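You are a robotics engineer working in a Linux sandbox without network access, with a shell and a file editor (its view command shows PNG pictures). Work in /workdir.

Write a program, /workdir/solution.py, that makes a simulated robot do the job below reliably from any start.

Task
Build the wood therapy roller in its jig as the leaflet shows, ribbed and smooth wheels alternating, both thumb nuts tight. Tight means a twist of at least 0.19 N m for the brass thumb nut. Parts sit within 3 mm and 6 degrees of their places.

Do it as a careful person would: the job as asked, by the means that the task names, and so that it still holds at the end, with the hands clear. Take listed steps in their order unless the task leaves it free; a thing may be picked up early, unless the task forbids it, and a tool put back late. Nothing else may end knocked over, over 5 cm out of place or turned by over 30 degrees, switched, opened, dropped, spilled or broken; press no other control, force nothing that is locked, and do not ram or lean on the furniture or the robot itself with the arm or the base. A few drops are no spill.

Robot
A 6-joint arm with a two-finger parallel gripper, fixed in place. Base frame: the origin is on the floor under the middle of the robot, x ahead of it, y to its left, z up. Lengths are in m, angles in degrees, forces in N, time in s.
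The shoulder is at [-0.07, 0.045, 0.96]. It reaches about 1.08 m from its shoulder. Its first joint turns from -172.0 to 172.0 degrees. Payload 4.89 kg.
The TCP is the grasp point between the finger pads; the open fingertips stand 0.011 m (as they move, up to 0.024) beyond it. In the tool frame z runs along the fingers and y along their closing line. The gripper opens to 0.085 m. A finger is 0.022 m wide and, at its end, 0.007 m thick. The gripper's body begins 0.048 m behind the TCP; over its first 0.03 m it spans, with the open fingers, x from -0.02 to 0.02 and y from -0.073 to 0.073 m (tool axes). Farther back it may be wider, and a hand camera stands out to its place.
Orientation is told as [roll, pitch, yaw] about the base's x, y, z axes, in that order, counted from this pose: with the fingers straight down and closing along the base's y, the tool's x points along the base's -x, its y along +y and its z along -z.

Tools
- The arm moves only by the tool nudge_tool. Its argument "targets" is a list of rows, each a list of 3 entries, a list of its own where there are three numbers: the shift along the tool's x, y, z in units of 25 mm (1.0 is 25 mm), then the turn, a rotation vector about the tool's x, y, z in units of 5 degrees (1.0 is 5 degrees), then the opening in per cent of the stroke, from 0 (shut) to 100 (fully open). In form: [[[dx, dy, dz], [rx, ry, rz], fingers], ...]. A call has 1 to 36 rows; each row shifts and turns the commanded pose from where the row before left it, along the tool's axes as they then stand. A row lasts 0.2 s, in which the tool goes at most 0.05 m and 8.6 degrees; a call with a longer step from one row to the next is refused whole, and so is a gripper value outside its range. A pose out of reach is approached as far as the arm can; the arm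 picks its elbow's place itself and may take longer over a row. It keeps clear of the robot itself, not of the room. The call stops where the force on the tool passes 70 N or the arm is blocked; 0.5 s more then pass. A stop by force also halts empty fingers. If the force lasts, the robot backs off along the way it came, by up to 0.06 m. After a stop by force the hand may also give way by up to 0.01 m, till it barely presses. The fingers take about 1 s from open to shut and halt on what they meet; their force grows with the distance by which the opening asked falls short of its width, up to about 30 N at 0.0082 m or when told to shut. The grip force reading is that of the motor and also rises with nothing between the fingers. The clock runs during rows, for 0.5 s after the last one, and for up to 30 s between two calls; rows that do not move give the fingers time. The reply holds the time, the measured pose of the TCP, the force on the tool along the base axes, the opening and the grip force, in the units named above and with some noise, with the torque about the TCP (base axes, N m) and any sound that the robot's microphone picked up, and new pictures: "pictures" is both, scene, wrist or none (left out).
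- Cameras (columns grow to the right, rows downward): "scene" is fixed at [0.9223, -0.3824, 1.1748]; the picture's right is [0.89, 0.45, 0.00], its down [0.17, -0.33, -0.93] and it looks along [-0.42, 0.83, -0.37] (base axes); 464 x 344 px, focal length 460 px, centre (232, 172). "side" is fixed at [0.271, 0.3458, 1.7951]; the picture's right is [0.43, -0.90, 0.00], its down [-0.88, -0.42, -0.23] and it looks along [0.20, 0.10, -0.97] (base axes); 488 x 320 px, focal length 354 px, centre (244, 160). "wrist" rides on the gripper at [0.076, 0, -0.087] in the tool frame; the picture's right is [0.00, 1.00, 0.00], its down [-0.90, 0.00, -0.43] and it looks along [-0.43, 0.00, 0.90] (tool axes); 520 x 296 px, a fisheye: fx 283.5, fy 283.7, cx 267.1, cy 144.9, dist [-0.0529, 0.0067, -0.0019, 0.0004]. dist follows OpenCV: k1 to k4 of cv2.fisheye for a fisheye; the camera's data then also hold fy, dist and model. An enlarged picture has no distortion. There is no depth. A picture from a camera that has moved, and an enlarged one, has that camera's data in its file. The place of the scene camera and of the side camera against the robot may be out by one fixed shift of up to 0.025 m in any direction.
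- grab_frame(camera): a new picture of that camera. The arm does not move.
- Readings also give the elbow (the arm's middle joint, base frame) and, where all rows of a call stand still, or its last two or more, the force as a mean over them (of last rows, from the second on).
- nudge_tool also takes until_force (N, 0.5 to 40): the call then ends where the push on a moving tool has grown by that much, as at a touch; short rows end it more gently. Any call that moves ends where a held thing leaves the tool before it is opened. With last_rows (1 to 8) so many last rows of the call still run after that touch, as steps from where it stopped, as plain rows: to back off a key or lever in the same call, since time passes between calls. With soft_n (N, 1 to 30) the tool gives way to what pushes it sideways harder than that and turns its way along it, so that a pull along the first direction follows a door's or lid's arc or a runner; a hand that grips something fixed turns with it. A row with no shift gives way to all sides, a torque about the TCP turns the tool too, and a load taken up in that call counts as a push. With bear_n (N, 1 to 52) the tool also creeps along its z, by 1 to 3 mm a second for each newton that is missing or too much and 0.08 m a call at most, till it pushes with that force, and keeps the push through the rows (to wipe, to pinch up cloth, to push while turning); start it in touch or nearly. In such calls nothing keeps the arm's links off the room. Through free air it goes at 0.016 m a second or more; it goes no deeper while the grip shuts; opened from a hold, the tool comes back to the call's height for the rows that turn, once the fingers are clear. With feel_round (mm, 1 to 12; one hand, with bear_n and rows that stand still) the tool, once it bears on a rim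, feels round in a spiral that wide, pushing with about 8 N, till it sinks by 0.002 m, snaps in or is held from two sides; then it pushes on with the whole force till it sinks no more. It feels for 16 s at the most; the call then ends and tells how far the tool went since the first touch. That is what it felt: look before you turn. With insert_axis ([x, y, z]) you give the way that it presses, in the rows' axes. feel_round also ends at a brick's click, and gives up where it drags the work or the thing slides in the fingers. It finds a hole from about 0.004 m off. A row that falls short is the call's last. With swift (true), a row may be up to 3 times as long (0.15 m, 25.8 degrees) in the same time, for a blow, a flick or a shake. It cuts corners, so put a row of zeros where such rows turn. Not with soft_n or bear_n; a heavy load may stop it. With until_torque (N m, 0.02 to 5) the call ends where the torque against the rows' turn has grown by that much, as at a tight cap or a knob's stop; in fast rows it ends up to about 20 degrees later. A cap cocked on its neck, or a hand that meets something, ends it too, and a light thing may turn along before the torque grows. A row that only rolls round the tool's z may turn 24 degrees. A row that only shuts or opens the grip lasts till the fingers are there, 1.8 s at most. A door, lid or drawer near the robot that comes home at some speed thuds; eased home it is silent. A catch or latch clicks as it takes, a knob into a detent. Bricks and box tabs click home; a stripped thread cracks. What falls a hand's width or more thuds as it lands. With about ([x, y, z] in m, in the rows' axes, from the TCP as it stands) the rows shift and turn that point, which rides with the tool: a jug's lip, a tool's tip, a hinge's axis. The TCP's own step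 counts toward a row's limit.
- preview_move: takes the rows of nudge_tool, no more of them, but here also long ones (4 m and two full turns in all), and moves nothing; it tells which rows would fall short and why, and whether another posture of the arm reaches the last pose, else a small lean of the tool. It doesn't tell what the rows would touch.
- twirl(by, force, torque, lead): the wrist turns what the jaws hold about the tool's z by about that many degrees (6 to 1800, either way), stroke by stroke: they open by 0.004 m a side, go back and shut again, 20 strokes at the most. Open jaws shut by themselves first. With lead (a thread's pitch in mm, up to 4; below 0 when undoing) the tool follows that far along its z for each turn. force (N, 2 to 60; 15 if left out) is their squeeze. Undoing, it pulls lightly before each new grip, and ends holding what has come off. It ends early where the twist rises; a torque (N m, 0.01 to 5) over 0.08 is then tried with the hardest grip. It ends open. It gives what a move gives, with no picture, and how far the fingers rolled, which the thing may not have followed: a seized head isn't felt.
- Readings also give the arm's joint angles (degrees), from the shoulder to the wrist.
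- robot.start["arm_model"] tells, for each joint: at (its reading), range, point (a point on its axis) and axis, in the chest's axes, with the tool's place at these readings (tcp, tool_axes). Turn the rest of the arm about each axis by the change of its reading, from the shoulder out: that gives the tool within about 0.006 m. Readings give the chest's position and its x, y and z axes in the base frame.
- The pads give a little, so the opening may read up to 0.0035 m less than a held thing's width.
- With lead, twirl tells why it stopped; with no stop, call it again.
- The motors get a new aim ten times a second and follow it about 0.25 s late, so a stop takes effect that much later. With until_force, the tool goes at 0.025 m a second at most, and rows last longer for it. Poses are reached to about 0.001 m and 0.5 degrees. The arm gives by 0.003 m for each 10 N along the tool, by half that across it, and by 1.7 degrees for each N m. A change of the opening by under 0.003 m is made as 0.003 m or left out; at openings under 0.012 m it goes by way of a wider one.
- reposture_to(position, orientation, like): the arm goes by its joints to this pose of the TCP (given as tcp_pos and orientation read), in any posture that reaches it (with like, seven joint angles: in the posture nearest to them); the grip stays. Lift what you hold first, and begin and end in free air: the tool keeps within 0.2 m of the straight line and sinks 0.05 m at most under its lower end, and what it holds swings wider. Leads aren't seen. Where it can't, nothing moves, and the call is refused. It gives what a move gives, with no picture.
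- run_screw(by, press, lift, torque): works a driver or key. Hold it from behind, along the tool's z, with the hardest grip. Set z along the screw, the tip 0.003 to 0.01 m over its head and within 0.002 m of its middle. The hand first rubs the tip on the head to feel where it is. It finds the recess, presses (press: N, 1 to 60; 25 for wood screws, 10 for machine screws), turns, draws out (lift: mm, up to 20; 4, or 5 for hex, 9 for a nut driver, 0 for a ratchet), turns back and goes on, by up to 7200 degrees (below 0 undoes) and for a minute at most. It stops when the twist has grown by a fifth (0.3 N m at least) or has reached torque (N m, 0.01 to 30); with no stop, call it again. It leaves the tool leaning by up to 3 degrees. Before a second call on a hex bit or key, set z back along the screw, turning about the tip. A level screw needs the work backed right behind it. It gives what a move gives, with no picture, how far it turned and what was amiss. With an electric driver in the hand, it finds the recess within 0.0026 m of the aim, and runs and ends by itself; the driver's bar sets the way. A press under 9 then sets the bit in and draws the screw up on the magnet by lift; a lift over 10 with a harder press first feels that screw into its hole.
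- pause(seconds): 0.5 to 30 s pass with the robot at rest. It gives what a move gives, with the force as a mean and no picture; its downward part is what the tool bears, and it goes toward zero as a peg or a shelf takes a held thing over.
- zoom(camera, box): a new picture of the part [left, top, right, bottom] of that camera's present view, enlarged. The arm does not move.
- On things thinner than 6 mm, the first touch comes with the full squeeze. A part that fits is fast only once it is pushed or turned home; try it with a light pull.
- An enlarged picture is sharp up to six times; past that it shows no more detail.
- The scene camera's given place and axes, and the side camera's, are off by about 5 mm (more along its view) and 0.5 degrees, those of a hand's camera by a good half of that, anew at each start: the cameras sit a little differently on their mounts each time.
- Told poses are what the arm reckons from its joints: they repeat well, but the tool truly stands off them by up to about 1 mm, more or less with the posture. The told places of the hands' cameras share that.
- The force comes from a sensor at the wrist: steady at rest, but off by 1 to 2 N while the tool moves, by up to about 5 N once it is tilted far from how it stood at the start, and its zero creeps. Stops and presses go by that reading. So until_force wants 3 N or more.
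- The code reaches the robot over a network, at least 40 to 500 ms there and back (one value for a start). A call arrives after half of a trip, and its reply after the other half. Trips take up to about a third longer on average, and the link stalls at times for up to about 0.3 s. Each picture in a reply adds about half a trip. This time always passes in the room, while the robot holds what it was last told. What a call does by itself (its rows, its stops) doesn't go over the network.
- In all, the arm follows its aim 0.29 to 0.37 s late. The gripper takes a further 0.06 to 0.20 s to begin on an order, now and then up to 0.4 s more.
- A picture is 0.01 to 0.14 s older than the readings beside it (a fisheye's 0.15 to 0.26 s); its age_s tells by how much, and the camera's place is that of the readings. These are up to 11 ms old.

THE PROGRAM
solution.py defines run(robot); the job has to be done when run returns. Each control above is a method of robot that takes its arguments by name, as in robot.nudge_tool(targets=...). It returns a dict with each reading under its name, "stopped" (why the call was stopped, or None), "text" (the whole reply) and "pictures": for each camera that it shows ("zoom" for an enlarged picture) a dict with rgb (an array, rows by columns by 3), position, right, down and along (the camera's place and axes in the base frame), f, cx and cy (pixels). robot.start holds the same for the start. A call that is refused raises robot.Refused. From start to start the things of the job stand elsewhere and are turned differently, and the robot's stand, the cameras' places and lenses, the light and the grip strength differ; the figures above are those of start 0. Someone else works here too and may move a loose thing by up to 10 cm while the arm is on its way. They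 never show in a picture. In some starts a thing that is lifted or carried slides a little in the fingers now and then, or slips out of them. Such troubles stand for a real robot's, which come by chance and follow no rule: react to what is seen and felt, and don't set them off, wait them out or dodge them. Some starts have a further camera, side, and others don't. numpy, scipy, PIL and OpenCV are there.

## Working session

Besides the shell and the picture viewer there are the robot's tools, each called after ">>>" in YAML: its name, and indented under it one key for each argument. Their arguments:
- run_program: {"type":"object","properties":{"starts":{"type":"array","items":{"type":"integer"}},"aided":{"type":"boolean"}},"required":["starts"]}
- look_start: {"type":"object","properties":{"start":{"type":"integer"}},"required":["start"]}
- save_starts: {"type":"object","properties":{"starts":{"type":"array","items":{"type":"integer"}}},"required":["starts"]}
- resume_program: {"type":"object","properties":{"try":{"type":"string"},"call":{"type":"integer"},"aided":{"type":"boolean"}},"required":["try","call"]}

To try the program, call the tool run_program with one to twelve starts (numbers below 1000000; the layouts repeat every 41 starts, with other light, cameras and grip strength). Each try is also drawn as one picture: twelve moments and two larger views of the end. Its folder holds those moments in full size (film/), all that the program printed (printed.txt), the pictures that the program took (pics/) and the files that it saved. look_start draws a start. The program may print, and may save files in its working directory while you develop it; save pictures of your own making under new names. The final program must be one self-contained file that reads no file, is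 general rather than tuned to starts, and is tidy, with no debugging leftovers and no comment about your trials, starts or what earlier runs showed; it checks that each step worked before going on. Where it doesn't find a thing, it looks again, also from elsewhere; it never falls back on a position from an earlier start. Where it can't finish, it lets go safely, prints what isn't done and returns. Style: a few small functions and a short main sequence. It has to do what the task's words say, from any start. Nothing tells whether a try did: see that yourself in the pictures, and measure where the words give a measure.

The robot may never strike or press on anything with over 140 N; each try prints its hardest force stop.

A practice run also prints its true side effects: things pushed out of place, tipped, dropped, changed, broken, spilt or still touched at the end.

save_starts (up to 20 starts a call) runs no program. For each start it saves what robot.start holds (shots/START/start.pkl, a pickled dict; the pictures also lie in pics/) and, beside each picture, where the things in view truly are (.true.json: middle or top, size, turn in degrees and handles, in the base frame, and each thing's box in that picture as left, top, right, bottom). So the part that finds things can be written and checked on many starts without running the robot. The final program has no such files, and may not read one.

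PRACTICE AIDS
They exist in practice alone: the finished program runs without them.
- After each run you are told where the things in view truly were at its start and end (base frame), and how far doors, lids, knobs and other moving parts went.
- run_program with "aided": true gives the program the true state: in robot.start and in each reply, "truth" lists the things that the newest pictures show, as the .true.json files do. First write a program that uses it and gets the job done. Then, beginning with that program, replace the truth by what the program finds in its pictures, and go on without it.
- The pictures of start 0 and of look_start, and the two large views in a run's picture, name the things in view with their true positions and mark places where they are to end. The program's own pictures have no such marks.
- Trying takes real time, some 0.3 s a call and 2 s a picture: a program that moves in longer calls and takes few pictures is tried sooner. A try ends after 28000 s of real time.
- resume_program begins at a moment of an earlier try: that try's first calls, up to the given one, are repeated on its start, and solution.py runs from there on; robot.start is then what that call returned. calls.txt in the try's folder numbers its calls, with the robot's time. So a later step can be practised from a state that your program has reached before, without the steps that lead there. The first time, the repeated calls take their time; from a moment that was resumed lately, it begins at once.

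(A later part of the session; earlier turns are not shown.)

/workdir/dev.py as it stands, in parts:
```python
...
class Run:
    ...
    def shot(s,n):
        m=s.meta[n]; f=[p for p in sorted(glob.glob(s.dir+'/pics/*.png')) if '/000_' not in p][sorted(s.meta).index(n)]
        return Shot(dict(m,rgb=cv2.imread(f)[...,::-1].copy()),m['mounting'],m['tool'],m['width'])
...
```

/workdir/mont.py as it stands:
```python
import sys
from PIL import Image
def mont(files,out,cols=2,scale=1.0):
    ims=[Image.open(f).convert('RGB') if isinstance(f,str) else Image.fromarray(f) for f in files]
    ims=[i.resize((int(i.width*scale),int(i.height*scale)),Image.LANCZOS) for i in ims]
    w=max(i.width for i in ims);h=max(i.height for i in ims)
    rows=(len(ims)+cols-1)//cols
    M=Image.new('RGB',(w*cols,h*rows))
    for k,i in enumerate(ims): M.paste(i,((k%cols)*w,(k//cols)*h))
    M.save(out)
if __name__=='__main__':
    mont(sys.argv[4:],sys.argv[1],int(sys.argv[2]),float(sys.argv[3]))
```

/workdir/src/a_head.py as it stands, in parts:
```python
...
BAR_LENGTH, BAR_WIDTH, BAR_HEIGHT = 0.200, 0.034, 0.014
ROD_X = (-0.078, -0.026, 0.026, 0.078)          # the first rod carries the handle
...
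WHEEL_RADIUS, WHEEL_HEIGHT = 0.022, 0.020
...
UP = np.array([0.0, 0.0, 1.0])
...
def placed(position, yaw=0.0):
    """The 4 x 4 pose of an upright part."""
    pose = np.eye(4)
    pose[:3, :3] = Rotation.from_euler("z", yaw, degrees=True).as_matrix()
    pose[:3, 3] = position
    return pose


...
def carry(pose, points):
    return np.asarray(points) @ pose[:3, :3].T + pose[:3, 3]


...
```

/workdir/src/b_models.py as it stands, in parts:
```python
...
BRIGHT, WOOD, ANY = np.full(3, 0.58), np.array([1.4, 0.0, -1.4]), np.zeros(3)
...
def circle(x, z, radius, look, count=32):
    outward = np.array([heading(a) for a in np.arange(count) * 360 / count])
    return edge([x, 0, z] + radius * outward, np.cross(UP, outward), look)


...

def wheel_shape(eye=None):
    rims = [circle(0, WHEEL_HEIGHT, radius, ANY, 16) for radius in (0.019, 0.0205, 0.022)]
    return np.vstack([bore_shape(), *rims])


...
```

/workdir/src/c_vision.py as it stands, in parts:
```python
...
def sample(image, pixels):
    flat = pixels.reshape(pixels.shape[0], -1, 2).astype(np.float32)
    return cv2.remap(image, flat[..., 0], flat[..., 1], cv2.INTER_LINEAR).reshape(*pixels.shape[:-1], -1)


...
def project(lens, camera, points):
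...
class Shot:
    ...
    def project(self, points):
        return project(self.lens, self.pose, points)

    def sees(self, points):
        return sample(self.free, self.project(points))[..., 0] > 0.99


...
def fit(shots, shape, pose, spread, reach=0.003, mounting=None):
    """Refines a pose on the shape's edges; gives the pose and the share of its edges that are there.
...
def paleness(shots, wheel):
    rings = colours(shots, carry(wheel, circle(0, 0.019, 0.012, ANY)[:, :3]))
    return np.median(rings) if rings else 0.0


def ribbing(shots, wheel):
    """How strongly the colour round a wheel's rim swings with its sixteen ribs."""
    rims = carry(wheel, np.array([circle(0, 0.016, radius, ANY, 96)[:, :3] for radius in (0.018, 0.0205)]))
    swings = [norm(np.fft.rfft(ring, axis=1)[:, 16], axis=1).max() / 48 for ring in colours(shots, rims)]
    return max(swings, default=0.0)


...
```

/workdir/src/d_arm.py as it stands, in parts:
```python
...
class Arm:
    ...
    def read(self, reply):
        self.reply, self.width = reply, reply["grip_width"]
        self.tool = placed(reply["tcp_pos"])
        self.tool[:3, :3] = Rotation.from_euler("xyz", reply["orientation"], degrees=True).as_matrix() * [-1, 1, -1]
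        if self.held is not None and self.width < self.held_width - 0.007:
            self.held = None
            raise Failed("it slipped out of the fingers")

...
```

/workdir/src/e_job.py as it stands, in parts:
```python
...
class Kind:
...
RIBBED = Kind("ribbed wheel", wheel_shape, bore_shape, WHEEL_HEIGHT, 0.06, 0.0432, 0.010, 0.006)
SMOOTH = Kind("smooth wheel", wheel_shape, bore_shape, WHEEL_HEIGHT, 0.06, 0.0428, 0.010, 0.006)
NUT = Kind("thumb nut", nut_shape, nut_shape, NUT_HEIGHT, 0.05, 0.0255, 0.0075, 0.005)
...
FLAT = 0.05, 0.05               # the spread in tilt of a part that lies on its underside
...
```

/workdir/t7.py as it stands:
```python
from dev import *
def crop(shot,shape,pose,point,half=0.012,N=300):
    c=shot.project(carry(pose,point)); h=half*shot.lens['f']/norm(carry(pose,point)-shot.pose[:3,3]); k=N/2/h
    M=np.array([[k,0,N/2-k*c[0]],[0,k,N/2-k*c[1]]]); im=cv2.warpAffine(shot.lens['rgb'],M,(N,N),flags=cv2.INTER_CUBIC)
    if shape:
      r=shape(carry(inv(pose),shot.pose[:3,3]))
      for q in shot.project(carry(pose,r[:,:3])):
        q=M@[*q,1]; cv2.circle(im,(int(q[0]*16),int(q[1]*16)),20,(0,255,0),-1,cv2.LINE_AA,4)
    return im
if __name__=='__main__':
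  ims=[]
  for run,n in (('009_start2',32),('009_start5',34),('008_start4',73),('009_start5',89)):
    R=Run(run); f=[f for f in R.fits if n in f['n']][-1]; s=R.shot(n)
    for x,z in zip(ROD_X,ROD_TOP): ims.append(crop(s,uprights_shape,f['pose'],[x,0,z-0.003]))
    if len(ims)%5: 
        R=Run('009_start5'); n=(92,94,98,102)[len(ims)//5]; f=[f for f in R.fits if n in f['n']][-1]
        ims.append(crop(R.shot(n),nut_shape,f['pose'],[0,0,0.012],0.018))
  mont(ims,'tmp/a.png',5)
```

View /workdir/start0/pics/000_scene.png

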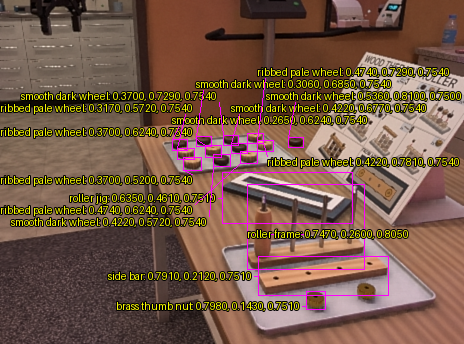

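```bash
cd /workdir; cat t8.py dev.py rep.py x2.py; ls runs; ls runs/011_start0 runs/011_start0/film; python rep.py 011
```

```text
from dev import *
from t7 import crop
def torus(R,a,b):
    def shape(eye):
        out=np.array([heading(t) for t in np.arange(48)*7.5])
        sight=eye-(0.010*UP+(R-a)*out)
        n=out*sight[:,2:]-UP*(out*sight).sum(1,keepdims=True); n/=norm(n,axis=1,keepdims=True)
        ab=np.array([a,a,b]); p=0.010*UP+(R-a)*out+n*ab**2/norm(n*ab,axis=1,keepdims=True)
        return edge(p,np.roll(p,-1,0)/0.005-np.roll(p,1,0)/0.005,-BRIGHT)
    return shape
data=[]
for run in ('011_start3','011_start10','011_start5'):
    R=Run(run)
    for i,f in enumerate(R.fits):
        if f['who']=='grasp' and f['shape']=='bore_shape' and f['q']>0.8:
            t=min(f['truth'],key=lambda t:norm(np.array(t['centre'][:2])-f['pose'][:2,3]))
            g=R.fits[i+1]
            if 'smooth' in t['name'] and g['who']=='measure_held': 
                p=f['pose'].copy(); p[2,3]=t['foot_top_z'][0]
                data.append(([R.shot(n) for n in f['n']+g['n']],p,f['pose']))
data=data[:18]; print(len(data),'bore z',np.array([(d[2]-d[1])[2,3]*1e3 for d in data]))
for prm in ((.0215,.01,.01),(.0215,.008,.01),(.0215,.006,.01),(.0215,.007,.009),(.0213,.008,.01)):
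    out=[]
    for shots,p,_ in data:
        row=[]
        for S in ([shots[0]],[shots[1]],[shots[2]],shots[:2]):
            q,k=fit(S,torus(*prm),p,(3,3,20,*FLAT,0.01),0.002); row+=[(q-p)[2,3]*1e3,k]
        out.append(row)
    print(prm,np.mean(out,0),np.std(out,0)[::2])
sh=torus(.0215,.008,.01); ims=[]
for shots,p,_ in data[:1]+data[-1:]:
    for s in shots: ims.append(crop(s,sh,fit([s],sh,p,(3,3,.1,*FLAT,.01))[0],[0,0,0.01],0.03,400))
mont(ims,'tmp/a.png',3)
import glob,pickle,time,cv2,json
exec(''.join(open(f).read() for f in sorted(glob.glob('/workdir/src/[a-z]_*.py'))))
from mont import mont
np.set_printoptions(precision=2,suppress=True,linewidth=170)
def old(s,mounting=np.zeros(6),width=0.085):
    T=np.eye(4);T[:3,3],T[:3,:3]=s['pose']; return Shot(s,mounting,T,width)
def load(run): return pickle.load(open(f'/workdir/runs/{run}/shots.pkl','rb'))
class Run:
    def __init__(s,name):
        s.dir=glob.glob(f'/workdir/runs/{name}')[0]; s.meta,s.fits=pickle.load(open(s.dir+'/meta.pkl','rb'))
    def shot(s,n):
        m=s.meta[n]; f=[p for p in sorted(glob.glob(s.dir+'/pics/*.png')) if '/000_' not in p][sorted(s.meta).index(n)]
        return Shot(dict(m,rgb=cv2.imread(f)[...,::-1].copy()),m['mounting'],m['tool'],m['width'])
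def draw(shot,shape=None,pose=None):
    im=shot.lens['rgb'].copy(); 
    cs,_=cv2.findContours(shot.free.astype(np.uint8),cv2.RETR_LIST,cv2.CHAIN_APPROX_SIMPLE); cv2.drawContours(im,cs,-1,(255,255,0),1)
    if shape:
        r=shape(carry(np.linalg.inv(pose),shot.pose[:3,3]))
        for q in shot.project(carry(pose,r[:,:3])): cv2.circle(im,(int(round(q[0]*16)),int(round(q[1]*16))),14,(0,255,0),-1,cv2.LINE_AA,4)
    return im
if __name__=='__main__':
    import sys
    R=Run(sys.argv[1]); ims=[]
    for n in map(int,sys.argv[4:]):
        F=[f for f in R.fits if n in f['n']]
        ims.append(draw(R.shot(n),globals()[F[-1]['shape']],F[-1]['pose']) if F else draw(R.shot(n)))
    mont(ims,'tmp/a.png',int(sys.argv[2]),float(sys.argv[3]))
import sys,glob,re
for d in sorted(glob.glob(f'/workdir/runs/{sys.argv[1]}*')):
    L=open(d+'/log.txt').read().split('\n'); step=''; out=[]
    for l in L:
        if re.match('(seat|thread|lay|tighten)',l): step=l.replace('thread_wheel ','w').replace('tighten_','').replace(' ','')
        if l.startswith('!!'): out.append(f'{step}: '+l.split(':',1)[1].strip())
        if 'Traceback' in l: out.append('CRASH')
        if 'heard' in l: out.append(f'{step}: '+re.search(r'heard: [^|]*',l)[0])
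        if l.startswith('set_down'): out.append(f'{step}: set_down')
    tw=[(re.search(r'rolled: (\S+)',l)[1]+('T' if 'rose to' in l else '!' if 'stopped' in l else '')) for l in L if 'twirl {' in l]
    print(d.split('/')[-1],'last',step,'surveys',sum(l=='survey' for l in L),'descents',sum('until_force=6' in l for l in L),tw,re.search(r'real \d+',L[-2])[0] if 'real' in L[-2] else '')
    print('    '+'; '.join(out))

def run(robot):
    if 'wrist' not in robot.start.get('pictures',{}):
        robot.start=dict(robot.start,pictures=robot.grab_frame(camera='wrist')['pictures'],arm_model={'point':[[0.06,0,0]]})
    cell=Cell(robot); arm=cell.arm; arm.mounting[:]=[-0.0025040788397169855, -0.0008934190708439246, 0.002639628188178946, -0.005511603936379438, -0.000891289181802613, -0.005092770696928582]; cell.jig=np.array([[0.9840483241848532, -0.17790131195195874, 0.00013738542055670333, 0.6023769985907529], [0.17790131090032188, 0.9840483337633923, 1.9935857204157833e-05, 0.46461122583461334], [-0.00013874050933371338, 4.8231995426894984e-06, 0.9999999903639039, 0.7400000317598255], [0.0, 0.0, 0.0, 1.0]]); cell.frame=np.array([[-0.9845226986307264, 0.17523975121825736, 0.0024668753181101483, 0.6019137543065922], [-0.17524453258721331, -0.9845231505358281, -0.0018761282729487664, 0.4653611684183732], [0.0020999236083597958, -0.002279397282334069, 0.9999951973229012, 0.7547123156037243], [0.0, 0.0, 0.0, 1.0]])

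    arm.opening=0.04
    stud=cell.frame@placed([ROD_X[3],0,0]); az=arm.azimuth(stud)
    sh=[arm.view(carry(stud,[0,0,0.121]),0.03,az+t,angle=18) for t in (-90,0,90)]
    for k in ([0],[1],[2],[0,2],[0,1,2]): p,q=fit([sh[i] for i in k],stud_shape,stud,(2,2,0.3 if len(k)==1 else 2,*FLAT,0.01),0.0015)
    survey(cell); fetch(cell,NUT)
    target=facing_out(arm,placed(carry(p,[0,0,0.121]),yaw_of(cell.frame)))
    arm.travel(raised(target,0.02)@inv(arm.held)); measure_held(arm,NUT,(4,4,0.2,*FLAT,0.01))
    def rel(): return (carry(inv(target),(arm.tool@arm.held)[:3,3])*1e3).round(1)
    for off,feel in (((0,0),0),((0.001,0),0),((0,-0.001),0),((-0.0016,0),0),((0,0.0016),0),((0.0025,0),1),((0,-0.0025),1)):
        t=target@placed([*off,0])
        arm.ease(raised(t,0.006)@inv(arm.held)); arm.ease(raised(t,0.002)@inv(arm.held)); a=rel()
        arm.ease(raised(t,-0.011)@inv(arm.held),5); log('OFF',off,a,rel())
        if feel:
            arm.read(robot.nudge_tool(targets=[arm.row()]*10,bear_n=6,feel_round=3)); log('FEEL',rel(),arm.reply['text'][-400:])
        arm.move(raised(arm.tool,0.014),step=0.01)
    arm.ease(raised(target,0.002)@inv(arm.held)); arm.ease(raised(target,-0.011)@inv(arm.held),5); arm.grip(0.04); arm.move(arm.above(arm.tool))
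    # breakaway torque of the first nut
    t=hand(carry(cell.frame,[ROD_X[0],0,0.1085+0.027]),10); arm.travel(raised(t,0.02)); arm.ease(t); arm.grip(0)
    for i in range(8):
        arm.read(robot.nudge_tool(targets=[arm.row(turn=(0,0,1.5)),arm.row(),arm.row()])); log('TW',arm.reply['orientation'],arm.reply['wrist_torque'],arm.reply['text'].count('heard'))
    arm.grip(0.04); log(arm.reply['wrist_torque']); arm.move(arm.above(arm.tool))
    # is the jig loose
    t=hand(carry(cell.jig,[0.0,-0.09,0.03]),yaw_of(cell.jig)+90); t[2,3]=0.77
    arm.travel(raised(t,0.03),0.0); arm.ease(t); arm.ease(placed(0.045*heading(yaw_of(cell.jig)+90))@t,15); robot.pause(seconds=1); arm.ease(t); arm.move(arm.above(arm.tool))
002_start0
003_start0
004_start0
005_start0
005_start1
005_start10
005_start12
005_start16
005_start2
005_start3
005_start7
006_start0
007_start0
008_start4
009_start2
009_start5
010_start5
011_start0
011_start10
011_start3
011_start5
runs/011_start0:
calls.txt
film
film.png
log.txt
meta.pkl
pics
printed.txt
solution.py

runs/011_start0/film:
00_0s.png
01_26s.png
02_69s.png
03_97s.png
04_124s.png
05_160s.png
06_224s.png
07_282s.png
08_353s.png
09_438s.png
10_606s.png
11_698s.png
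011_start0 last w22 surveys 7 descents 8 [] real 723
    w02: set_down; w22: the fingers missed the smooth wheel; w22: the fingers missed the smooth wheel; w22: the fingers missed the smooth wheel; w22: the fingers missed the smooth wheel; w22: the fingers missed the smooth wheel; w22: the fingers missed the smooth wheel
011_start10 last w13 surveys 1 descents 46 [] real 1097
    w11: the jig has been moved; w11: set_down; w13: the smooth wheel does not go into its place; w13: set_down; w13: the smooth wheel does not go into its place; w13: set_down; w13: the smooth wheel does not go into its place; w13: set_down; w13: the smooth wheel does not go into its place; w13: set_down; w13: the smooth wheel does not go into its place; w13: set_down; w13: set_down; w13: the smooth wheel has been moved
011_start3 last lay_bar surveys 3 descents 17 [] real 992
    w02: the jig has been moved; w02: set_down; w22: the jig has been moved; w22: set_down; w31: set_down; w33: the jig has been moved; w33: set_down; lay_bar: the jig has been moved; lay_bar: set_down; lay_bar: the jig has been moved; lay_bar: set_down; lay_bar: the jig has been moved; lay_bar: set_down; lay_bar: the jig has been moved; lay_bar: set_down; lay_bar: the jig has been moved; lay_bar: set_down; lay_bar: the jig has been moved; lay_bar: set_down
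011_start5 last w03 surveys 1 descents 52 [] real 1172
    w01: the jig has been moved; w01: set_down; w02: the jig has been moved; w02: set_down; w02: the jig has been moved; w02: set_down; w02: the jig has been moved; w02: set_down; w02: the jig has been moved; w02: set_down; w03: the ribbed wheel does not go into its place; w03: set_down; w03: the ribbed wheel does not go into its place; w03: set_down; w03: the ribbed wheel does not go into its place; w03: set_down; w03: the ribbed wheel does not go into its place; w03: set_down; w03: the ribbed wheel does not go into its place; w03: set_down; w03: the ribbed wheel does not go into its place; w03: set_down
```

```bash
cd /workdir; sed -n 1,110p runs/011_start3/log.txt | cut -c1-230
```

```text
find_jig
survey
    #1 t2 rows8 g100  -> [ 706.4  210.3 1079.8] [-0.1, 0.2, 17.7] w85.2 F[0.1, 0.1, 0.4] 
    #3 t4 rows7 g100  -> [ 527.7  268.6 1079.4] [0.2, -0.3, 30.3] w85.2 F[1.2, 0.2, 0.5] 
    #5 t7 rows9 g100  -> [ 528.3  520.4 1079.1] [0.1, 0.4, 48.0] w85.2 F[-0.4, 0.6, 0.3] 
    #7 t10 rows8 g100  -> [ 330.3  467.4 1079.1] [-0.5, 0.0, 59.9] w85.2 F[0.3, 0.8, 0.0] 
    #9 t15 rows19 g100  -> [680.1 469.4 919.1] [-0.1, 0.4, -53.0] w85.2 F[0.1, 0.9, 0.5] 
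    #11 t19 rows15 g100  -> [669.5 456.3 959.7] [-0.1, -0.3, 36.6] w85.2 F[0.1, 0.8, 0.3] 
    #13 t23 rows16 g100  -> [683.5 463.7 919.3] [0.1, -0.2, 126.9] w85.2 F[-0.1, 0.9, 1.1] 
  fit find_jig jig_shape [2, 4, 6, 8, 10, 12, 14] [684.7 465.9 740.0 y70.3 t0.0] q0.97 step [ 0.9 -2.6  0. ] true roller jig d=[-0.3 -0.1] dz=0.0 yaw70 tilt0 [-0.63 -1.82 -0.51] [-0.31 -0.15  0.14]
seat_frame
   candidates [(878, 279), (878, 279)]
    #15 t32 rows24 g100  -> [853.3 297.7 961. ] [0.0, 0.0, -37.5] w85.2 F[0.1, 0.8, 0.1] 
  fit match frame_shape [16] [877.1 279.2 744.3 y52.6 t0.1] q0.71 step [-0.5  0.6  2.2] true roller frame d=[-0.9  0.2] dz=0.3 yaw53 tilt0
  fit match frame_shape [16] [877.1 279.2 744.3 y-127.4 t0.1] q0.63 step [ 0.4 -0.6  2.1] true roller frame d=[-0.9  0.2] dz=0.3 yaw53 tilt0
    #19 t34 rows5 g87  -> [877.6 278.9 891. ] [0.0, 0.0, -37.5] w74.4 F[-0.2, 0.2, 0.1] 
  fit match frame_shape [20] [877.3 279.6 744.2 y52.6 t0.1] q0.75 step [ 0.4  0.1 -0.2] true roller frame d=[-0.7  0.6] dz=0.2 yaw53 tilt0
  fit match frame_shape [20] [877.3 279.7 744.2 y-127.4 t0.1] q0.64 step [-0.5 -0.1 -0.2] true roller frame d=[-0.7  0.7] dz=0.2 yaw53 tilt0
  fit grasp frame_shape [16, 20] [877.2 279.4 744.3 y52.6 t0.1] q0.67 step [ 0.2  0.  -0.1] true roller frame d=[-0.8  0.4] dz=0.3 yaw53 tilt0
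    #21 t37 rows6 g87 until_force=5 -> [876.7 279.4 856.1] [0.0, -0.1, -37.5] w74.4 F[-0.1, 0.4, 1.1] 
    #22 t38 rows4 g87 until_force=5 -> [877.  279.9 840.9] [0.0, 0.0, -37.0] w74.4 F[-0.7, 0.6, 0.6] 
    #23 t40 rows1 g0  -> [876.9 279.7 841.1] [0.0, -0.1, -37.0] w60.0 F[-0.7, 0.9, 1.6] 
  fit measure_held frame_shape [24] [877.0 279.9 744.5 y52.6 t0.5] q0.74 step [-0.1  0.4  0.2] true roller frame d=[0.  0.9] dz=0.5 yaw53 tilt0
    #25 t42 rows5 g0  -> [877.7 280.5 870.3] [0.1, 0.0, -37.0] w60.0 F[0.0, 0.1, -1.1] 
    #27 t44 rows4 g0  -> [877.7 280.  920.6] [0.1, 0.0, -37.0] w60.0 F[0.4, 0.7, -1.8] 
    #28 t47 rows12 g0  -> [684.3 466.3 878.5] [0.0, 0.0, -19.5] w60.0 F[0.1, 0.2, 0.0] 
  fit measure_held frame_shape [29] [684.2 466.1 782.2 y70.0 t0.0] q0.79 step [-0.1  0.1  0.3] true roller frame d=[-0.8  0.1] dz=1.2 yaw70 tilt0
  fit jig_in_place jig_shape [30] [684.3 465.8 740.5 y70.3 t0.0] q0.59 step [-0.2  0.4  0.5] true roller jig d=[-0.7 -0.2] dz=0.5 yaw70 tilt0
    #31 t49 rows4 g0 until_force=5 -> [685.3 465.2 863.6] [0.1, -0.1, -19.0] w60.0 F[0.0, 1.1, -0.7] 
    #32 t50 rows4 g0 until_force=6 -> [685.2 465.1 860.1] [0.1, 0.0, -19.0] w60.0 F[0.7, 0.9, -1.4] stopped in row 2: the force on the tool changed by as much as was asked; the commanded pose now lies on the row's line, as far alo
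    #33 t51 rows2 g0  -> [685.4 465.2 864. ] [0.0, 0.0, -19.0] w60.0 F[-0.1, 0.9, -2.1] 
    #34 t52 rows2 g0 until_force=5 -> [684.4 465.9 863.5] [0.1, -0.1, -18.9] w60.0 F[0.4, 0.9, -1.4] 
    #35 t54 rows4 g0 until_force=6 -> [685.6 465.5 851.7] [0.1, -0.1, -19.0] w60.0 F[-0.4, -0.2, 1.0] stopped in row 4: the force on the tool changed by as much as was asked; the commanded pose now lies on the row's line, as far a
    #36 t55 rows1 g86  -> [685.5 465.5 851.7] [0.1, -0.1, -19.0] w73.2 F[0.5, 0.1, 0.2] 
    #37 t57 rows5 g86  -> [685.2 465.5 920.3] [0.1, -0.1, -19.0] w73.2 F[0.6, 0.7, -0.4] 
    #38 t59 rows6 g100  -> [689.6 466.8 979.7] [-0.3, 0.0, 10.4] w85.2 F[0.1, 1.1, -0.4] 
    #40 t64 rows19 g100  -> [681.7 469.9 979.7] [0.0, -0.3, 130.1] w85.2 F[0.2, 1.1, -0.1] 
  fit measure_frame uprights_shape [39, 41] [685.6 465.2 755.4 y70.4 t0.1] q0.81 step [-0.4 -1.1  0.4] true roller frame d=[-0.4  0.2] dz=0.4 yaw70 tilt0
  fit measure_frame uprights_shape [39, 41] [685.4 465.3 755.3 y-109.6 t0.0] q0.61 step [0.4 0.9 0.3] true roller frame d=[-0.6  0.3] dz=0.3 yaw70 tilt0
thread_wheel 0 1
   candidates [(510, 519), (458, 572), (544, 662), (616, 624), (616, 730), (569, 766)]
    #42 t67 rows13 g100  -> [526.3 537.5 920.3] [0.0, -0.1, 49.0] w85.2 F[1.0, 1.0, 0.9] 
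  fit match bore_shape [43] [510.9 519.4 743.0 y-0.0 t0.0] q1.00 step [-0. -0. -0.] true ribbed pale wheel d=[-0.1 -0.6] dz=-1.0 yaw-45 tilt0
   ribbing 0.215
   clutter [20. 21. 17. 17. 11. 12.  7.  8.  8. 10. 13. 14. 19. 21. 28. 30. 34. 35. 35.]
    #44 t70 rows11 g67  -> [511.3 519.1 817.9] [0.0, 0.1, 79.3] w57.2 F[0.6, 0.7, 0.8] 
  fit match bore_shape [45] [510.9 519.5 743.0 y0.0 t0.0] q1.00 step [ 0.1  0.1 -0. ] true ribbed pale wheel d=[-0.1 -0.5] dz=-1.0 yaw-45 tilt0
  fit grasp bore_shape [43, 45] [510.9 519.4 743.3 y0.0 t0.0] q1.00 step [-0.  -0.   0.3] true ribbed pale wheel d=[-0.1 -0.6] dz=-0.7 yaw-45 tilt0
    #46 t73 rows6 g67 until_force=5 -> [510.9 519.3 784.2] [0.1, 0.1, 78.8] w57.2 F[0.8, 1.0, 1.0] 
    #47 t74 rows4 g67 until_force=5 -> [510.8 519.1 769.3] [0.0, -0.3, 79.3] w57.2 F[-0.4, 0.7, 1.2] 
    #48 t77 rows1 g0  -> [510.8 519.1 769.5] [0.0, -0.3, 79.3] w44.0 F[-0.5, 0.8, 1.2] 
  fit measure_held bore_shape [49] [510.4 519.7 743.1 y79.1 t0.0] q1.00 step [-0.1  0.1  0. ] true ribbed pale wheel d=[-0.6 -0.3] dz=-0.9 yaw-45 tilt0
    #50 t78 rows5 g0  -> [510.7 519.3 799. ] [0.0, -0.3, 79.3] w44.0 F[-0.1, 0.3, -0.1] 
    #51 t80 rows6 g0  -> [510.8 519.3 920.1] [0.0, 0.0, 79.3] w44.0 F[-0.3, 0.0, 0.7] 
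    #52 t83 rows8 g0  -> [675.6 440.4 910.1] [-0.2, -0.4, 70.5] w44.0 F[-0.5, 0.8, 1.0] 
  fit measure_held bore_shape [53] [675.2 440.5 884.2 y70.2 t0.0] q1.00 step [-0.1  0.   0.1] true ribbed pale wheel d=[-0.8 -0.5] dz=-0.8 yaw-54 tilt0
  fit jig_in_place jig_shape [54] [684.6 465.6 740.5 y70.2 t0.0] q0.50 step [-0.4  0.   0.5] true roller jig d=[-0.4 -0.4] dz=0.5 yaw70 tilt0
    #55 t85 rows4 g0 until_force=5 -> [677.2 441.  893.5] [-0.2, -0.4, 70.5] w44.0 F[-0.2, 1.7, 0.4] 
    #56 t88 rows9 g0 until_force=6 -> [676.3 440.5 824. ] [0.3, -0.4, 71.0] w44.0 F[-0.4, 0.8, 0.7] 
    #57 t90 rows1 g67  -> [676.3 440.5 824.1] [0.3, -0.4, 71.0] w56.8 F[-0.3, 0.7, 0.6] 
    #58 t91 rows5 g67  -> [676.6 440.4 920.1] [0.3, -0.4, 71.0] w56.8 F[0.1, 0.7, 0.6] 
  fit thread_wheel tips_shape [59] [685.1 465.4 755.4 y70.4 t0.0] q0.87 step [-0.1  0.4  0.1] true roller frame d=[-0.9 -0.6] dz=0.4 yaw70 tilt0
   ribbing 0.114
   paleness 4.57
thread_wheel 0 2
   candidates [(407, 624), (563, 572), (458, 676), (510, 729), (668, 676), (696, 776)]
    #60 t95 rows11 g100  -> [420.2 647.1 919. ] [0.1, 0.2, 61.0] w85.2 F[0.1, 0.4, 1.0] 
  fit match bore_shape [61] [407.4 624.6 743.0 y-0.0 t0.0] q0.48 step [-0.4  0.2  0. ] true smooth dark wheel d=[0.4 0.6] dz=-1.0 yaw-45 tilt0
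    #62 t97 rows7 g100  -> [579.5 589.  920.7] [-0.2, 0.2, 48.5] w85.2 F[-0.1, 0.4, 0.7] 
  fit match bore_shape [63] [563.4 571.3 743.0 y-0.0 t0.0] q0.56 step [ 0.4  0.6 -0. ] true smooth dark wheel d=[-0.6 -0.7] dz=-1.0 yaw-45 tilt0
   ribbing 0.005
   clutter [21. 22. 16. 17. 11. 11.  7.  7.  3.  3.  2.  0.  2.  0.  2.  0.  1.  1.  1.]
    #64 t101 rows15 g67  -> [563.1 571.4 818. ] [0.2, -0.2, -11.6] w57.2 F[0.3, 1.4, 1.1] 
  fit match bore_shape [65] [563.2 572.0 743.0 y-0.0 t0.0] q0.98 step [-0.2 -0.1  0. ] true smooth dark wheel d=[-0.8  0. ] dz=-1.0 yaw-45 tilt0
  fit grasp bore_shape [63, 65] [562.0 572.2 745.2 y0.0 t0.0] q0.73 step [-1.4  0.9  2.2] true smooth dark wheel d=[-2.   0.2] dz=1.2 yaw-45 tilt0
    #66 t103 rows6 g67 until_force=5 -> [561.8 572.1 786.9] [0.2, -0.1, -11.1] w57.2 F[0.3, 0.5, 1.1] 
    #67 t105 rows4 g67 until_force=5 -> [561.9 572.2 771. ] [-0.3, 0.0, -11.6] w57.2 F[0.0, 0.9, 0.5] 
    #68 t107 rows1 g0  -> [561.9 572.2 771.2] [-0.3, 0.0, -11.6] w41.2 F[-0.2, 1.0, 0.7] 
  fit measure_held bore_shape [69] [561.2 572.3 745.0 y-11.4 t0.0] q1.00 step [-0.8  0.1 -0.1] true smooth dark wheel d=[-1.8  0.3] dz=1.0 yaw-48 tilt0
    #70 t109 rows5 g0  -> [561.8 572.1 800.6] [-0.3, 0.0, -11.6] w41.2 F[-0.5, 0.8, 0.7] 
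    #71 t111 rows5 g0  -> [562.4 572.9 920.4] [-0.3, 0.0, -11.6] w41.2 F[-0.6, 0.5, 0.4] 
    #72 t114 rows14 g0  -> [694.2 490.3 908.7] [0.0, 0.0, 70.1] w41.2 F[0.3, 0.1, 1.8] 
  fit measure_held bore_shape [73] [693.7 489.8 882.3 y70.3 t0.0] q1.00 step [-0. -0. -0.] true smooth dark wheel d=[-1.3 -1.2] dz=1.3 yaw33 tilt0
  fit jig_in_place jig_shape [74] [683.6 462.6 740.4 y70.3 t0.0] q0.57 step [-3.5 -0.1  0.4] true roller jig d=[-1.4 -3.4] dz=0.4 yaw70 tilt0
!! FAILED in thread_wheel : the jig has been moved
recover
set_down
    #75 t116 rows2 g0  -> [694.1 490.4 919.6] [0.0, 0.0, 70.1] w41.2 F[0.3, 0.7, -0.2] 
    #76 t120 rows17 g0  -> [562.2 571.6 801.4] [-0.2, 0.0, -11.3] w41.2 F[0.7, 0.8, 0.8] 
    #77 t122 rows6 g0 until_force=5 -> [563.1 572.5 770.9] [-0.3, 0.0, -11.8] w41.2 F[0.1, 1.1, 1.6] stopped in row 6: the force on the tool changed by as much as was asked; the commanded pose now lies on the row's line, as far al
    #78 t123 rows1 g64  -> [563.1 572.5 770.9] [-0.3, 0.0, -11.8] w54.0 F[0.1, 0.8, 0.9] 
    #79 t126 rows7 g64  -> [563.  572.8 920. ] [-0.2, 0.0, -11.8] w54.0 F[-0.1, -0.1, 0.4] 
    #80 t128 rows9 g100  -> [672.2 456.7 960.3] [0.3, 0.0, 36.5] w85.2 F[-0.1, 0.8, 0.7] 
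  fit jig_in_place jig_shape [81] [684.7 466.1 740.2 y70.3 t0.0] q0.72 step [0.1 0.1 0.2] true roller jig d=[-0.3  0.1] dz=0.2 yaw70 tilt0
    #82 t130 rows6 g100  -> [688.9 467.4 979.9] [-0.2, -0.1, 10.6] w85.2 F[0.4, 0.7, 0.4] 
    #84 t134 rows18 g100  -> [682.6 469.1 979.6] [0.0, -0.1, 130.3] w85.2 F[-0.4, 0.9, 0.3] 
  fit measure_frame tips_shape [83, 85] [685.0 465.5 755.5 y70.4 t0.2] q0.93 step [-0.3 -0.4  0.5] true roller frame d=[-1.  -0.5] dz=0.5 yaw70 tilt0
  fit measure_frame tips_shape [83, 85] [685.0 465.5 755.5 y-109.6 t0.2] q0.93 step [0.3 0.4 0.5] true roller frame d=[-1.  -0.5] dz=0.5 yaw70 tilt0
thread_wheel 0 2
    #86 t138 rows13 g100  -> [579.5 590.2 920.1] [-0.3, 0.3, 48.7] w85.2 F[-0.2, 0.9, 0.8] 
  fit match bore_shape [87] [563.5 571.2 743.0 y0.0 t0.0] q0.54 step [ 0.1  0.5 -0. ] true smooth dark wheel d=[-0.5 -0.8] dz=-1.0 yaw-48 tilt0
   ribbing 0.006
   clutter [22. 23. 18. 12. 17.  8. 11.  4.  7.  3.  3.  2.  0.  0.  2.  0.  1.  1.  1.]
    #88 t142 rows15 g67  -> [563.5 571.3 818.8] [0.1, 0.1, -11.4] w57.2 F[0.5, 0.3, 1.0] 
  fit match bore_shape [89] [563.8 572.1 743.0 y0.0 t0.0] q0.90 step [-0.1  0.1  0. ] true smooth dark wheel d=[-0.2  0.1] dz=-1.0 yaw-48 tilt0
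  fit grasp bore_shape [87, 89] [562.6 572.3 745.1 y0.0 t0.0] q0.73 step [-0.9  1.2  2.1] true smooth dark wheel d=[-1.4  0.3] dz=1.1 yaw-48 tilt0
    #90 t144 rows6 g67 until_force=5 -> [562.  572.5 786. ] [0.1, 0.1, -11.4] w57.2 F[0.0, 0.5, 0.9] 
    #91 t146 rows4 g67 until_force=5 -> [563.  572.1 771.1] [-0.1, -0.3, -11.4] w57.2 F[0.0, 0.9, 1.4] 
    #92 t148 rows1 g0  -> [563.  572.2 771.3] [-0.1, -0.3, -11.4] w40.8 F[-0.3, 0.5, 1.9] 
  fit measure_held bore_shape [93] [562.3 572.7 744.9 y-11.4 t0.0] q1.00 step [-0.4  0.1 -0.1] true smooth dark wheel d=[-1.7  0.7] dz=0.9 yaw-47 tilt0
```

View /workdir/runs/011_start3/film.png

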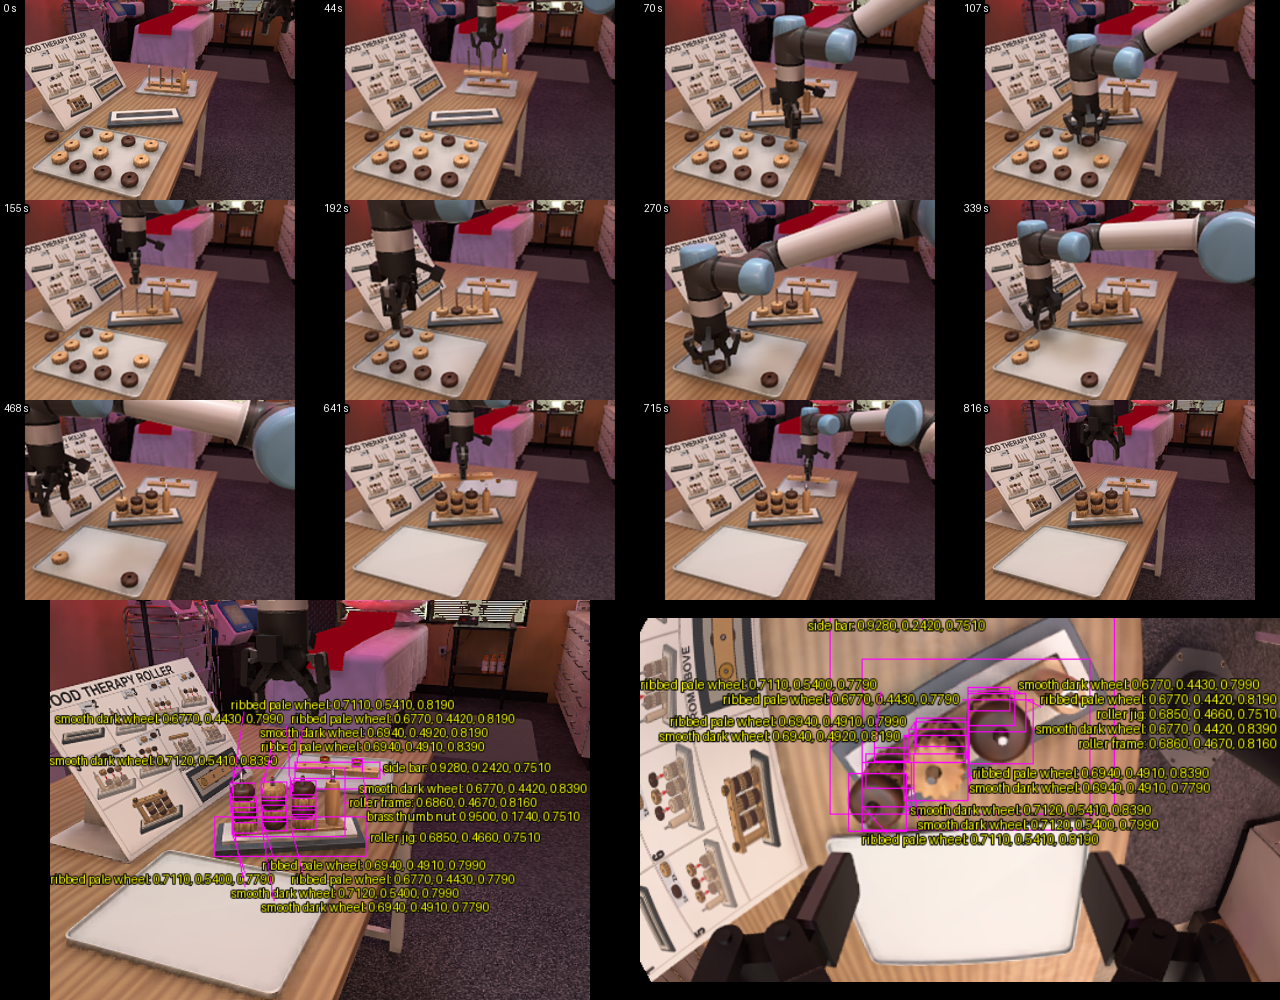

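```bash
cd /workdir; for r in 011_start3 011_start0 011_start10 011_start5; do echo $r; awk '/^thread_wheel/{s=$2" "$3} /fit thread_wheel/{n=$4; q=$10; getline a; getline b; print s, n, q, a, b}' runs/$r/log.txt; done; python dev.py 011_start3 4 0.8 $(grep 'fit thread_wheel' runs/011_start3/log.txt | sed 's/.*shape \[\([0-9]*\)\].*/\1/')
```

```text
011_start3
0 1 [59] q0.87    ribbing 0.114    paleness 4.57
0 2 [103] q0.90    ribbing 0.025    paleness 4.04
0 3 [121] q0.87    ribbing 0.120    paleness 4.65
1 1 [148] q0.85    ribbing 0.048    paleness 3.88
1 2 [166] q0.89    ribbing 0.190    paleness 4.48
1 3 [188] q0.93    ribbing 0.031    paleness 3.93
2 1 [207] q0.84    ribbing 0.143    paleness 4.53
2 2 [270] q0.87    ribbing 0.024    paleness 3.90
2 3 [299] q0.93    ribbing 0.133    paleness 4.58
3 1 [349] q0.85    ribbing 0.020    paleness 3.78
3 2 [380] q0.92    ribbing 0.262    paleness 4.56
3 3 [439] q0.96    ribbing 0.081    paleness 3.72
011_start0
0 1 [53] q0.90    ribbing 0.123    paleness 4.84
0 2 [134] q0.85    ribbing 0.033    paleness 4.00
0 3 [152] q0.68    ribbing 0.108    paleness 4.78
1 1 [170] q0.83    ribbing 0.041    paleness 4.01
1 2 [188] q0.85    ribbing 0.143    paleness 4.79
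1 3 [228] q0.69    ribbing 0.036    paleness 4.04
2 1 [246] q0.89    ribbing 0.119    paleness 4.69
011_start10
0 1 [58] q0.79    ribbing 0.128    paleness 4.65
0 2 [78] q0.81    ribbing 0.030    paleness 3.95
0 3 [96] q0.88    ribbing 0.079    paleness 4.67
1 1 [138] q0.81    ribbing 0.032    paleness 3.98
1 2 [156] q0.76    ribbing 0.105    paleness 4.53
011_start5
0 1 [77] q0.81    ribbing 0.191    paleness 4.71
0 2 [200] q0.93    ribbing 0.043    paleness 3.99
```

View /workdir/tmp/a.png

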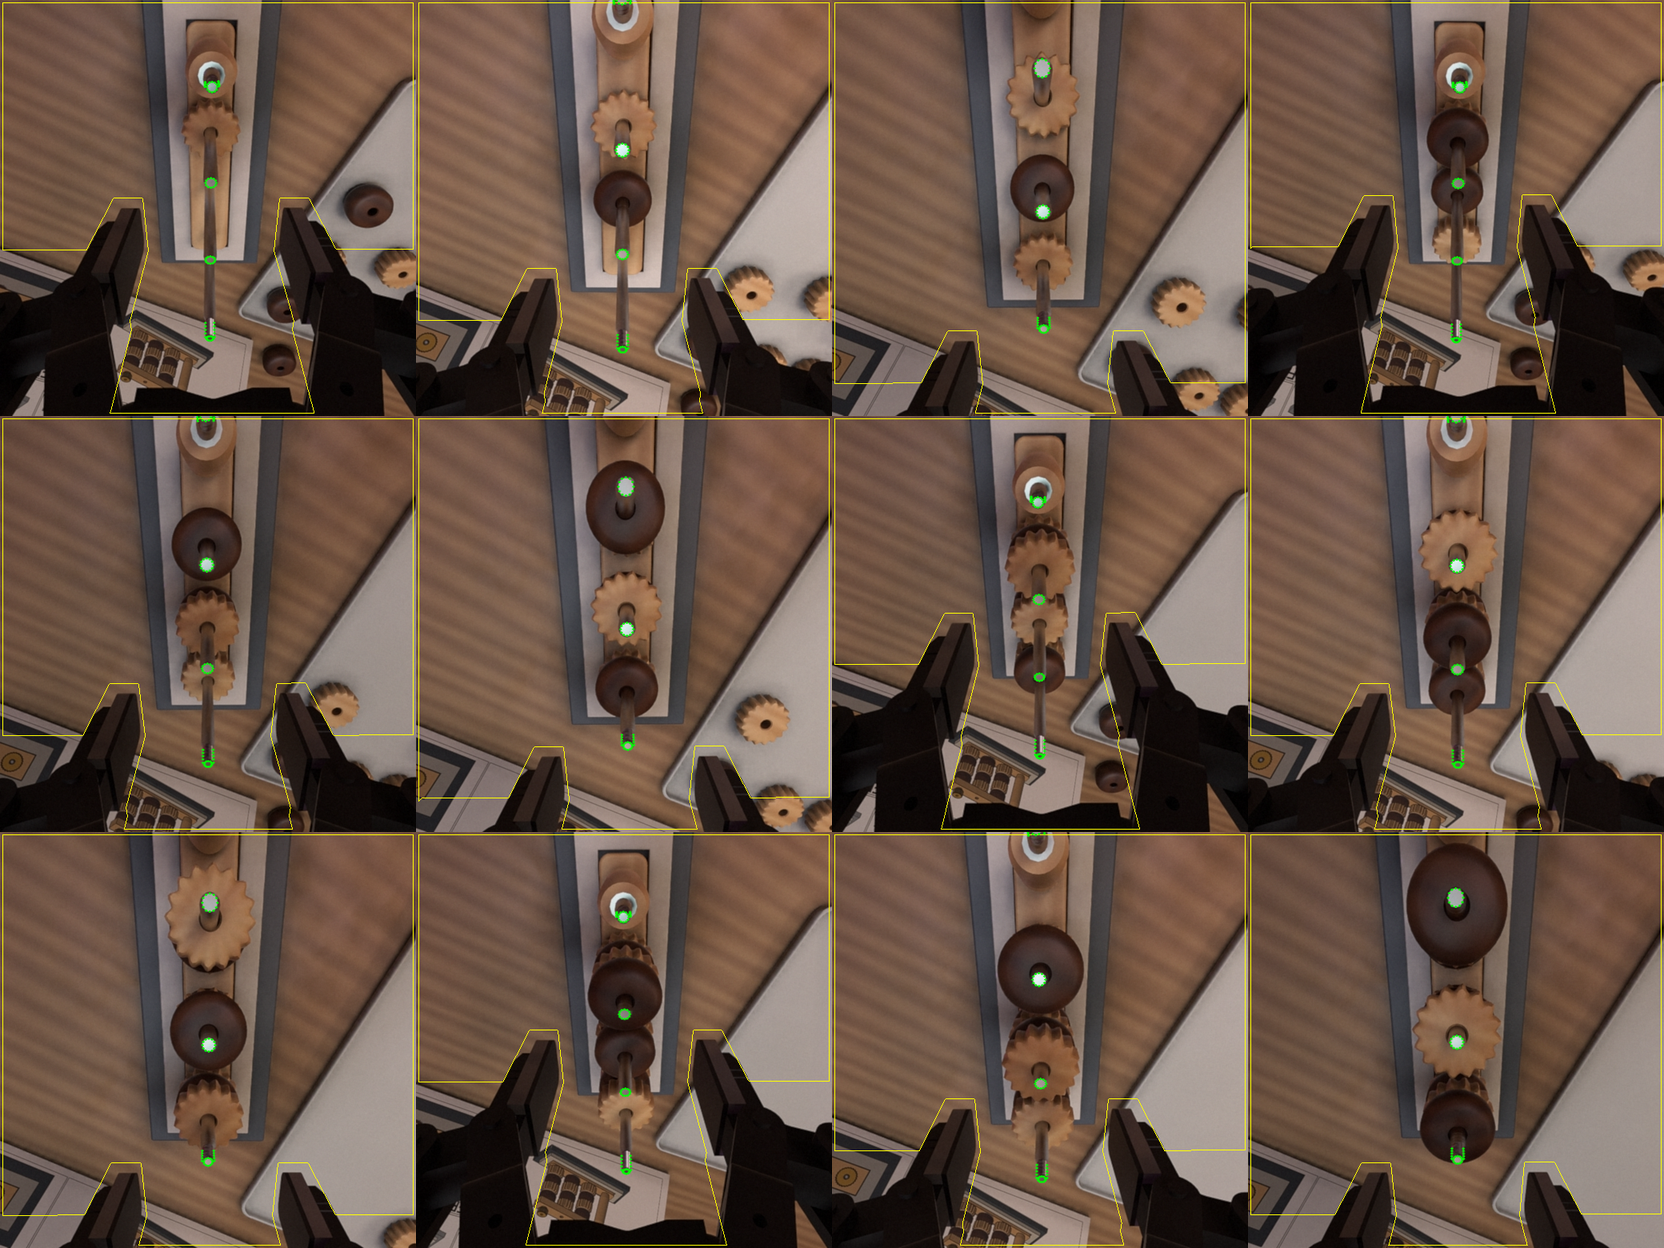

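```bash
cd /workdir; python - <<'E'
import re
s=open('src/b_models.py').read()
s=s.replace('''def wheel_shape(eye=None):''','''def smooth_shape(eye=None):
    """The silhouette of a wheel with a rounded rim; without an eye, its widest circle."""
    rows = circle(0, WHEEL_HEIGHT / 2, 0.0215, -BRIGHT, 48)
    if eye is not None:
        outward, rim = np.cross(rows[:, 3:6], UP), np.array([0.005, 0.005, 0.010])
        cores = rows[:, :3] - rim * outward
        normals = np.cross(rows[:, 3:6], eye - cores) * rim
        rows[:, :3] = cores + rim * normals / norm(normals, axis=1, keepdims=True)
        rows[:, 3:6] = np.roll(rows[:, :3], -1, 0) - np.roll(rows[:, :3], 1, 0)
    return rows


def wheel_shape(eye=None):''')
open('src/b_models.py','w').write(s)
s=open('src/e_job.py').read()
s=s.replace('Kind("smooth wheel", wheel_shape, bore_shape','Kind("smooth wheel", wheel_shape, smooth_shape')
open('src/e_job.py','w').write(s)
E
cat > t10.py <<'E'
from dev import *
for run in ('011_start3','011_start0','011_start10','011_start5'):
    R=Run(run); k=0; print(run)
    for f in R.fits:
        if f['who']=='thread_wheel':
            s=R.shot(f['n'][0]); F=f['pose']; layer,rod=k//3,k%3+1; k+=1
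            rim=carry(F,[[x,y,0.008] for x in np.linspace(-.1,.1,21) for y in(-.027,.027)]); rim=rim[s.sees(rim)]
            ref=np.percentile(sample(s.colour,s.project(rim)).mean(-1),70)
            out=[]
            for L in (layer,layer+1):
                w=F@placed([ROD_X[rod],0,BAR_HEIGHT+L*.02])
                p,q=fit([s],smooth_shape,w,(1,1,1,*FLAT,.01),0.0015)
                p2,q2=fit([s],smooth_shape,w,(1,1,10,*FLAT,.01),0.004)
                out.append('%s pal %.2f rib %.3f sq %.2f (z %.1f %.2f)'%('R' if (L+rod)%2 else 'S',paleness([s],w)-ref,ribbing([s],w),q,(p2-w)[2,3]*1e3,q2))
            if layer==0 and rod<3:
                w=F@placed([ROD_X[rod+1],0,BAR_HEIGHT]); out.append('bare pal %.2f rib %.3f'%(paleness([s],w)-ref,ribbing([s],w)))
            print(layer,rod,' | '.join(out))
E
python t10.py
```

```text
011_start3
0 1 R pal -0.57 rib 0.114 sq 0.29 (z 3.6 0.38) | S pal -0.56 rib 0.066 sq 0.17 (z -11.5 0.27) | bare pal -0.30 rib 0.072
0 2 S pal -1.06 rib 0.025 sq 0.92 (z -1.5 0.92) | R pal -0.94 rib 0.099 sq 0.08 (z -21.4 0.92) | bare pal -0.03 rib 0.061
0 3 R pal -0.31 rib 0.120 sq 0.27 (z 4.7 0.35) | S pal -0.28 rib 0.034 sq 0.08 (z -16.8 0.31)
1 1 S pal -1.13 rib 0.048 sq 0.81 (z -1.1 0.83) | R pal -1.22 rib 0.064 sq 0.21 (z -5.4 0.17)
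1 2 R pal -0.38 rib 0.190 sq 0.27 (z 2.6 0.29) | S pal -0.58 rib 0.090 sq 0.17 (z -8.3 0.27)
1 3 S pal -1.00 rib 0.031 sq 0.90 (z -1.4 0.90) | R pal -0.78 rib 0.052 sq 0.10 (z -2.5 0.12)
2 1 R pal -0.41 rib 0.143 sq 0.29 (z -0.9 0.29) | S pal -0.57 rib 0.041 sq 0.21 (z 0.6 0.19)
2 2 S pal -1.07 rib 0.024 sq 0.75 (z -0.9 0.77) | R pal -1.15 rib 0.027 sq 0.17 (z -3.5 0.15)
2 3 R pal -0.27 rib 0.133 sq 0.29 (z 2.0 0.31) | S pal -0.37 rib 0.023 sq 0.04 (z -5.7 0.10)
3 1 S pal -1.06 rib 0.020 sq 0.69 (z -0.9 0.73) | R pal -1.17 rib 0.114 sq 0.06 (z -4.2 0.12)
3 2 R pal -0.38 rib 0.262 sq 0.35 (z 2.0 0.33) | S pal -0.54 rib 0.097 sq 0.12 (z -3.0 0.17)
3 3 S pal -1.03 rib 0.081 sq 0.90 (z -0.8 0.90) | R pal -0.76 rib 0.038 sq 0.06 (z -0.8 0.06)
011_start0
0 1 R pal -0.49 rib 0.123 sq 0.35 (z 7.8 0.27) | S pal -0.54 rib 0.086 sq 0.15 (z -8.3 0.27) | bare pal -0.24 rib 0.058
0 2 S pal -1.17 rib 0.033 sq 0.94 (z -0.2 0.94) | R pal -1.17 rib 0.074 sq 0.10 (z -20.1 0.94) | bare pal -0.21 rib 0.071
0 3 R pal -0.34 rib 0.108 sq 0.19 (z 6.2 0.25) | S pal -0.38 rib 0.076 sq 0.19 (z -12.3 0.29)
1 1 S pal -1.17 rib 0.041 sq 0.92 (z 0.4 0.92) | R pal -1.06 rib 0.096 sq 0.12 (z -19.5 0.92)
1 2 R pal -0.40 rib 0.143 sq 0.19 (z 0.4 0.21) | S pal -0.57 rib 0.068 sq 0.17 (z -0.6 0.21)
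1 3 S pal -1.03 rib 0.036 sq 0.81 (z 0.2 0.81) | R pal -1.20 rib 0.115 sq 0.25 (z -19.7 0.81)
2 1 R pal -0.41 rib 0.119 sq 0.25 (z 5.4 0.33) | S pal -0.63 rib 0.032 sq 0.17 (z -0.2 0.25)
011_start10
0 1 R pal -0.48 rib 0.128 sq 0.25 (z 1.8 0.35) | S pal -0.56 rib 0.055 sq 0.12 (z -1.6 0.21) | bare pal -0.23 rib 0.017
0 2 S pal -1.17 rib 0.030 sq 0.92 (z -2.0 0.92) | R pal -1.19 rib 0.023 sq 0.17 (z -21.9 0.92) | bare pal -0.34 rib 0.051
0 3 R pal -0.49 rib 0.079 sq 0.31 (z 2.8 0.33) | S pal -0.49 rib 0.033 sq 0.19 (z -15.4 0.29)
1 1 S pal -1.22 rib 0.032 sq 0.71 (z -3.2 0.79) | R pal -1.22 rib 0.121 sq 0.19 (z -3.5 0.27)
1 2 R pal -0.41 rib 0.105 sq 0.31 (z 2.8 0.35) | S pal -0.48 rib 0.049 sq 0.17 (z -6.2 0.15)
011_start5
0 1 R pal -0.42 rib 0.191 sq 0.27 (z 6.2 0.40) | S pal -0.51 rib 0.080 sq 0.17 (z -14.3 0.25) | bare pal -0.32 rib 0.114
0 2 S pal -1.06 rib 0.043 sq 0.90 (z -0.6 0.90) | R pal -1.09 rib 0.063 sq 0.12 (z -20.6 0.90) | bare pal -0.67 rib 0.083
```

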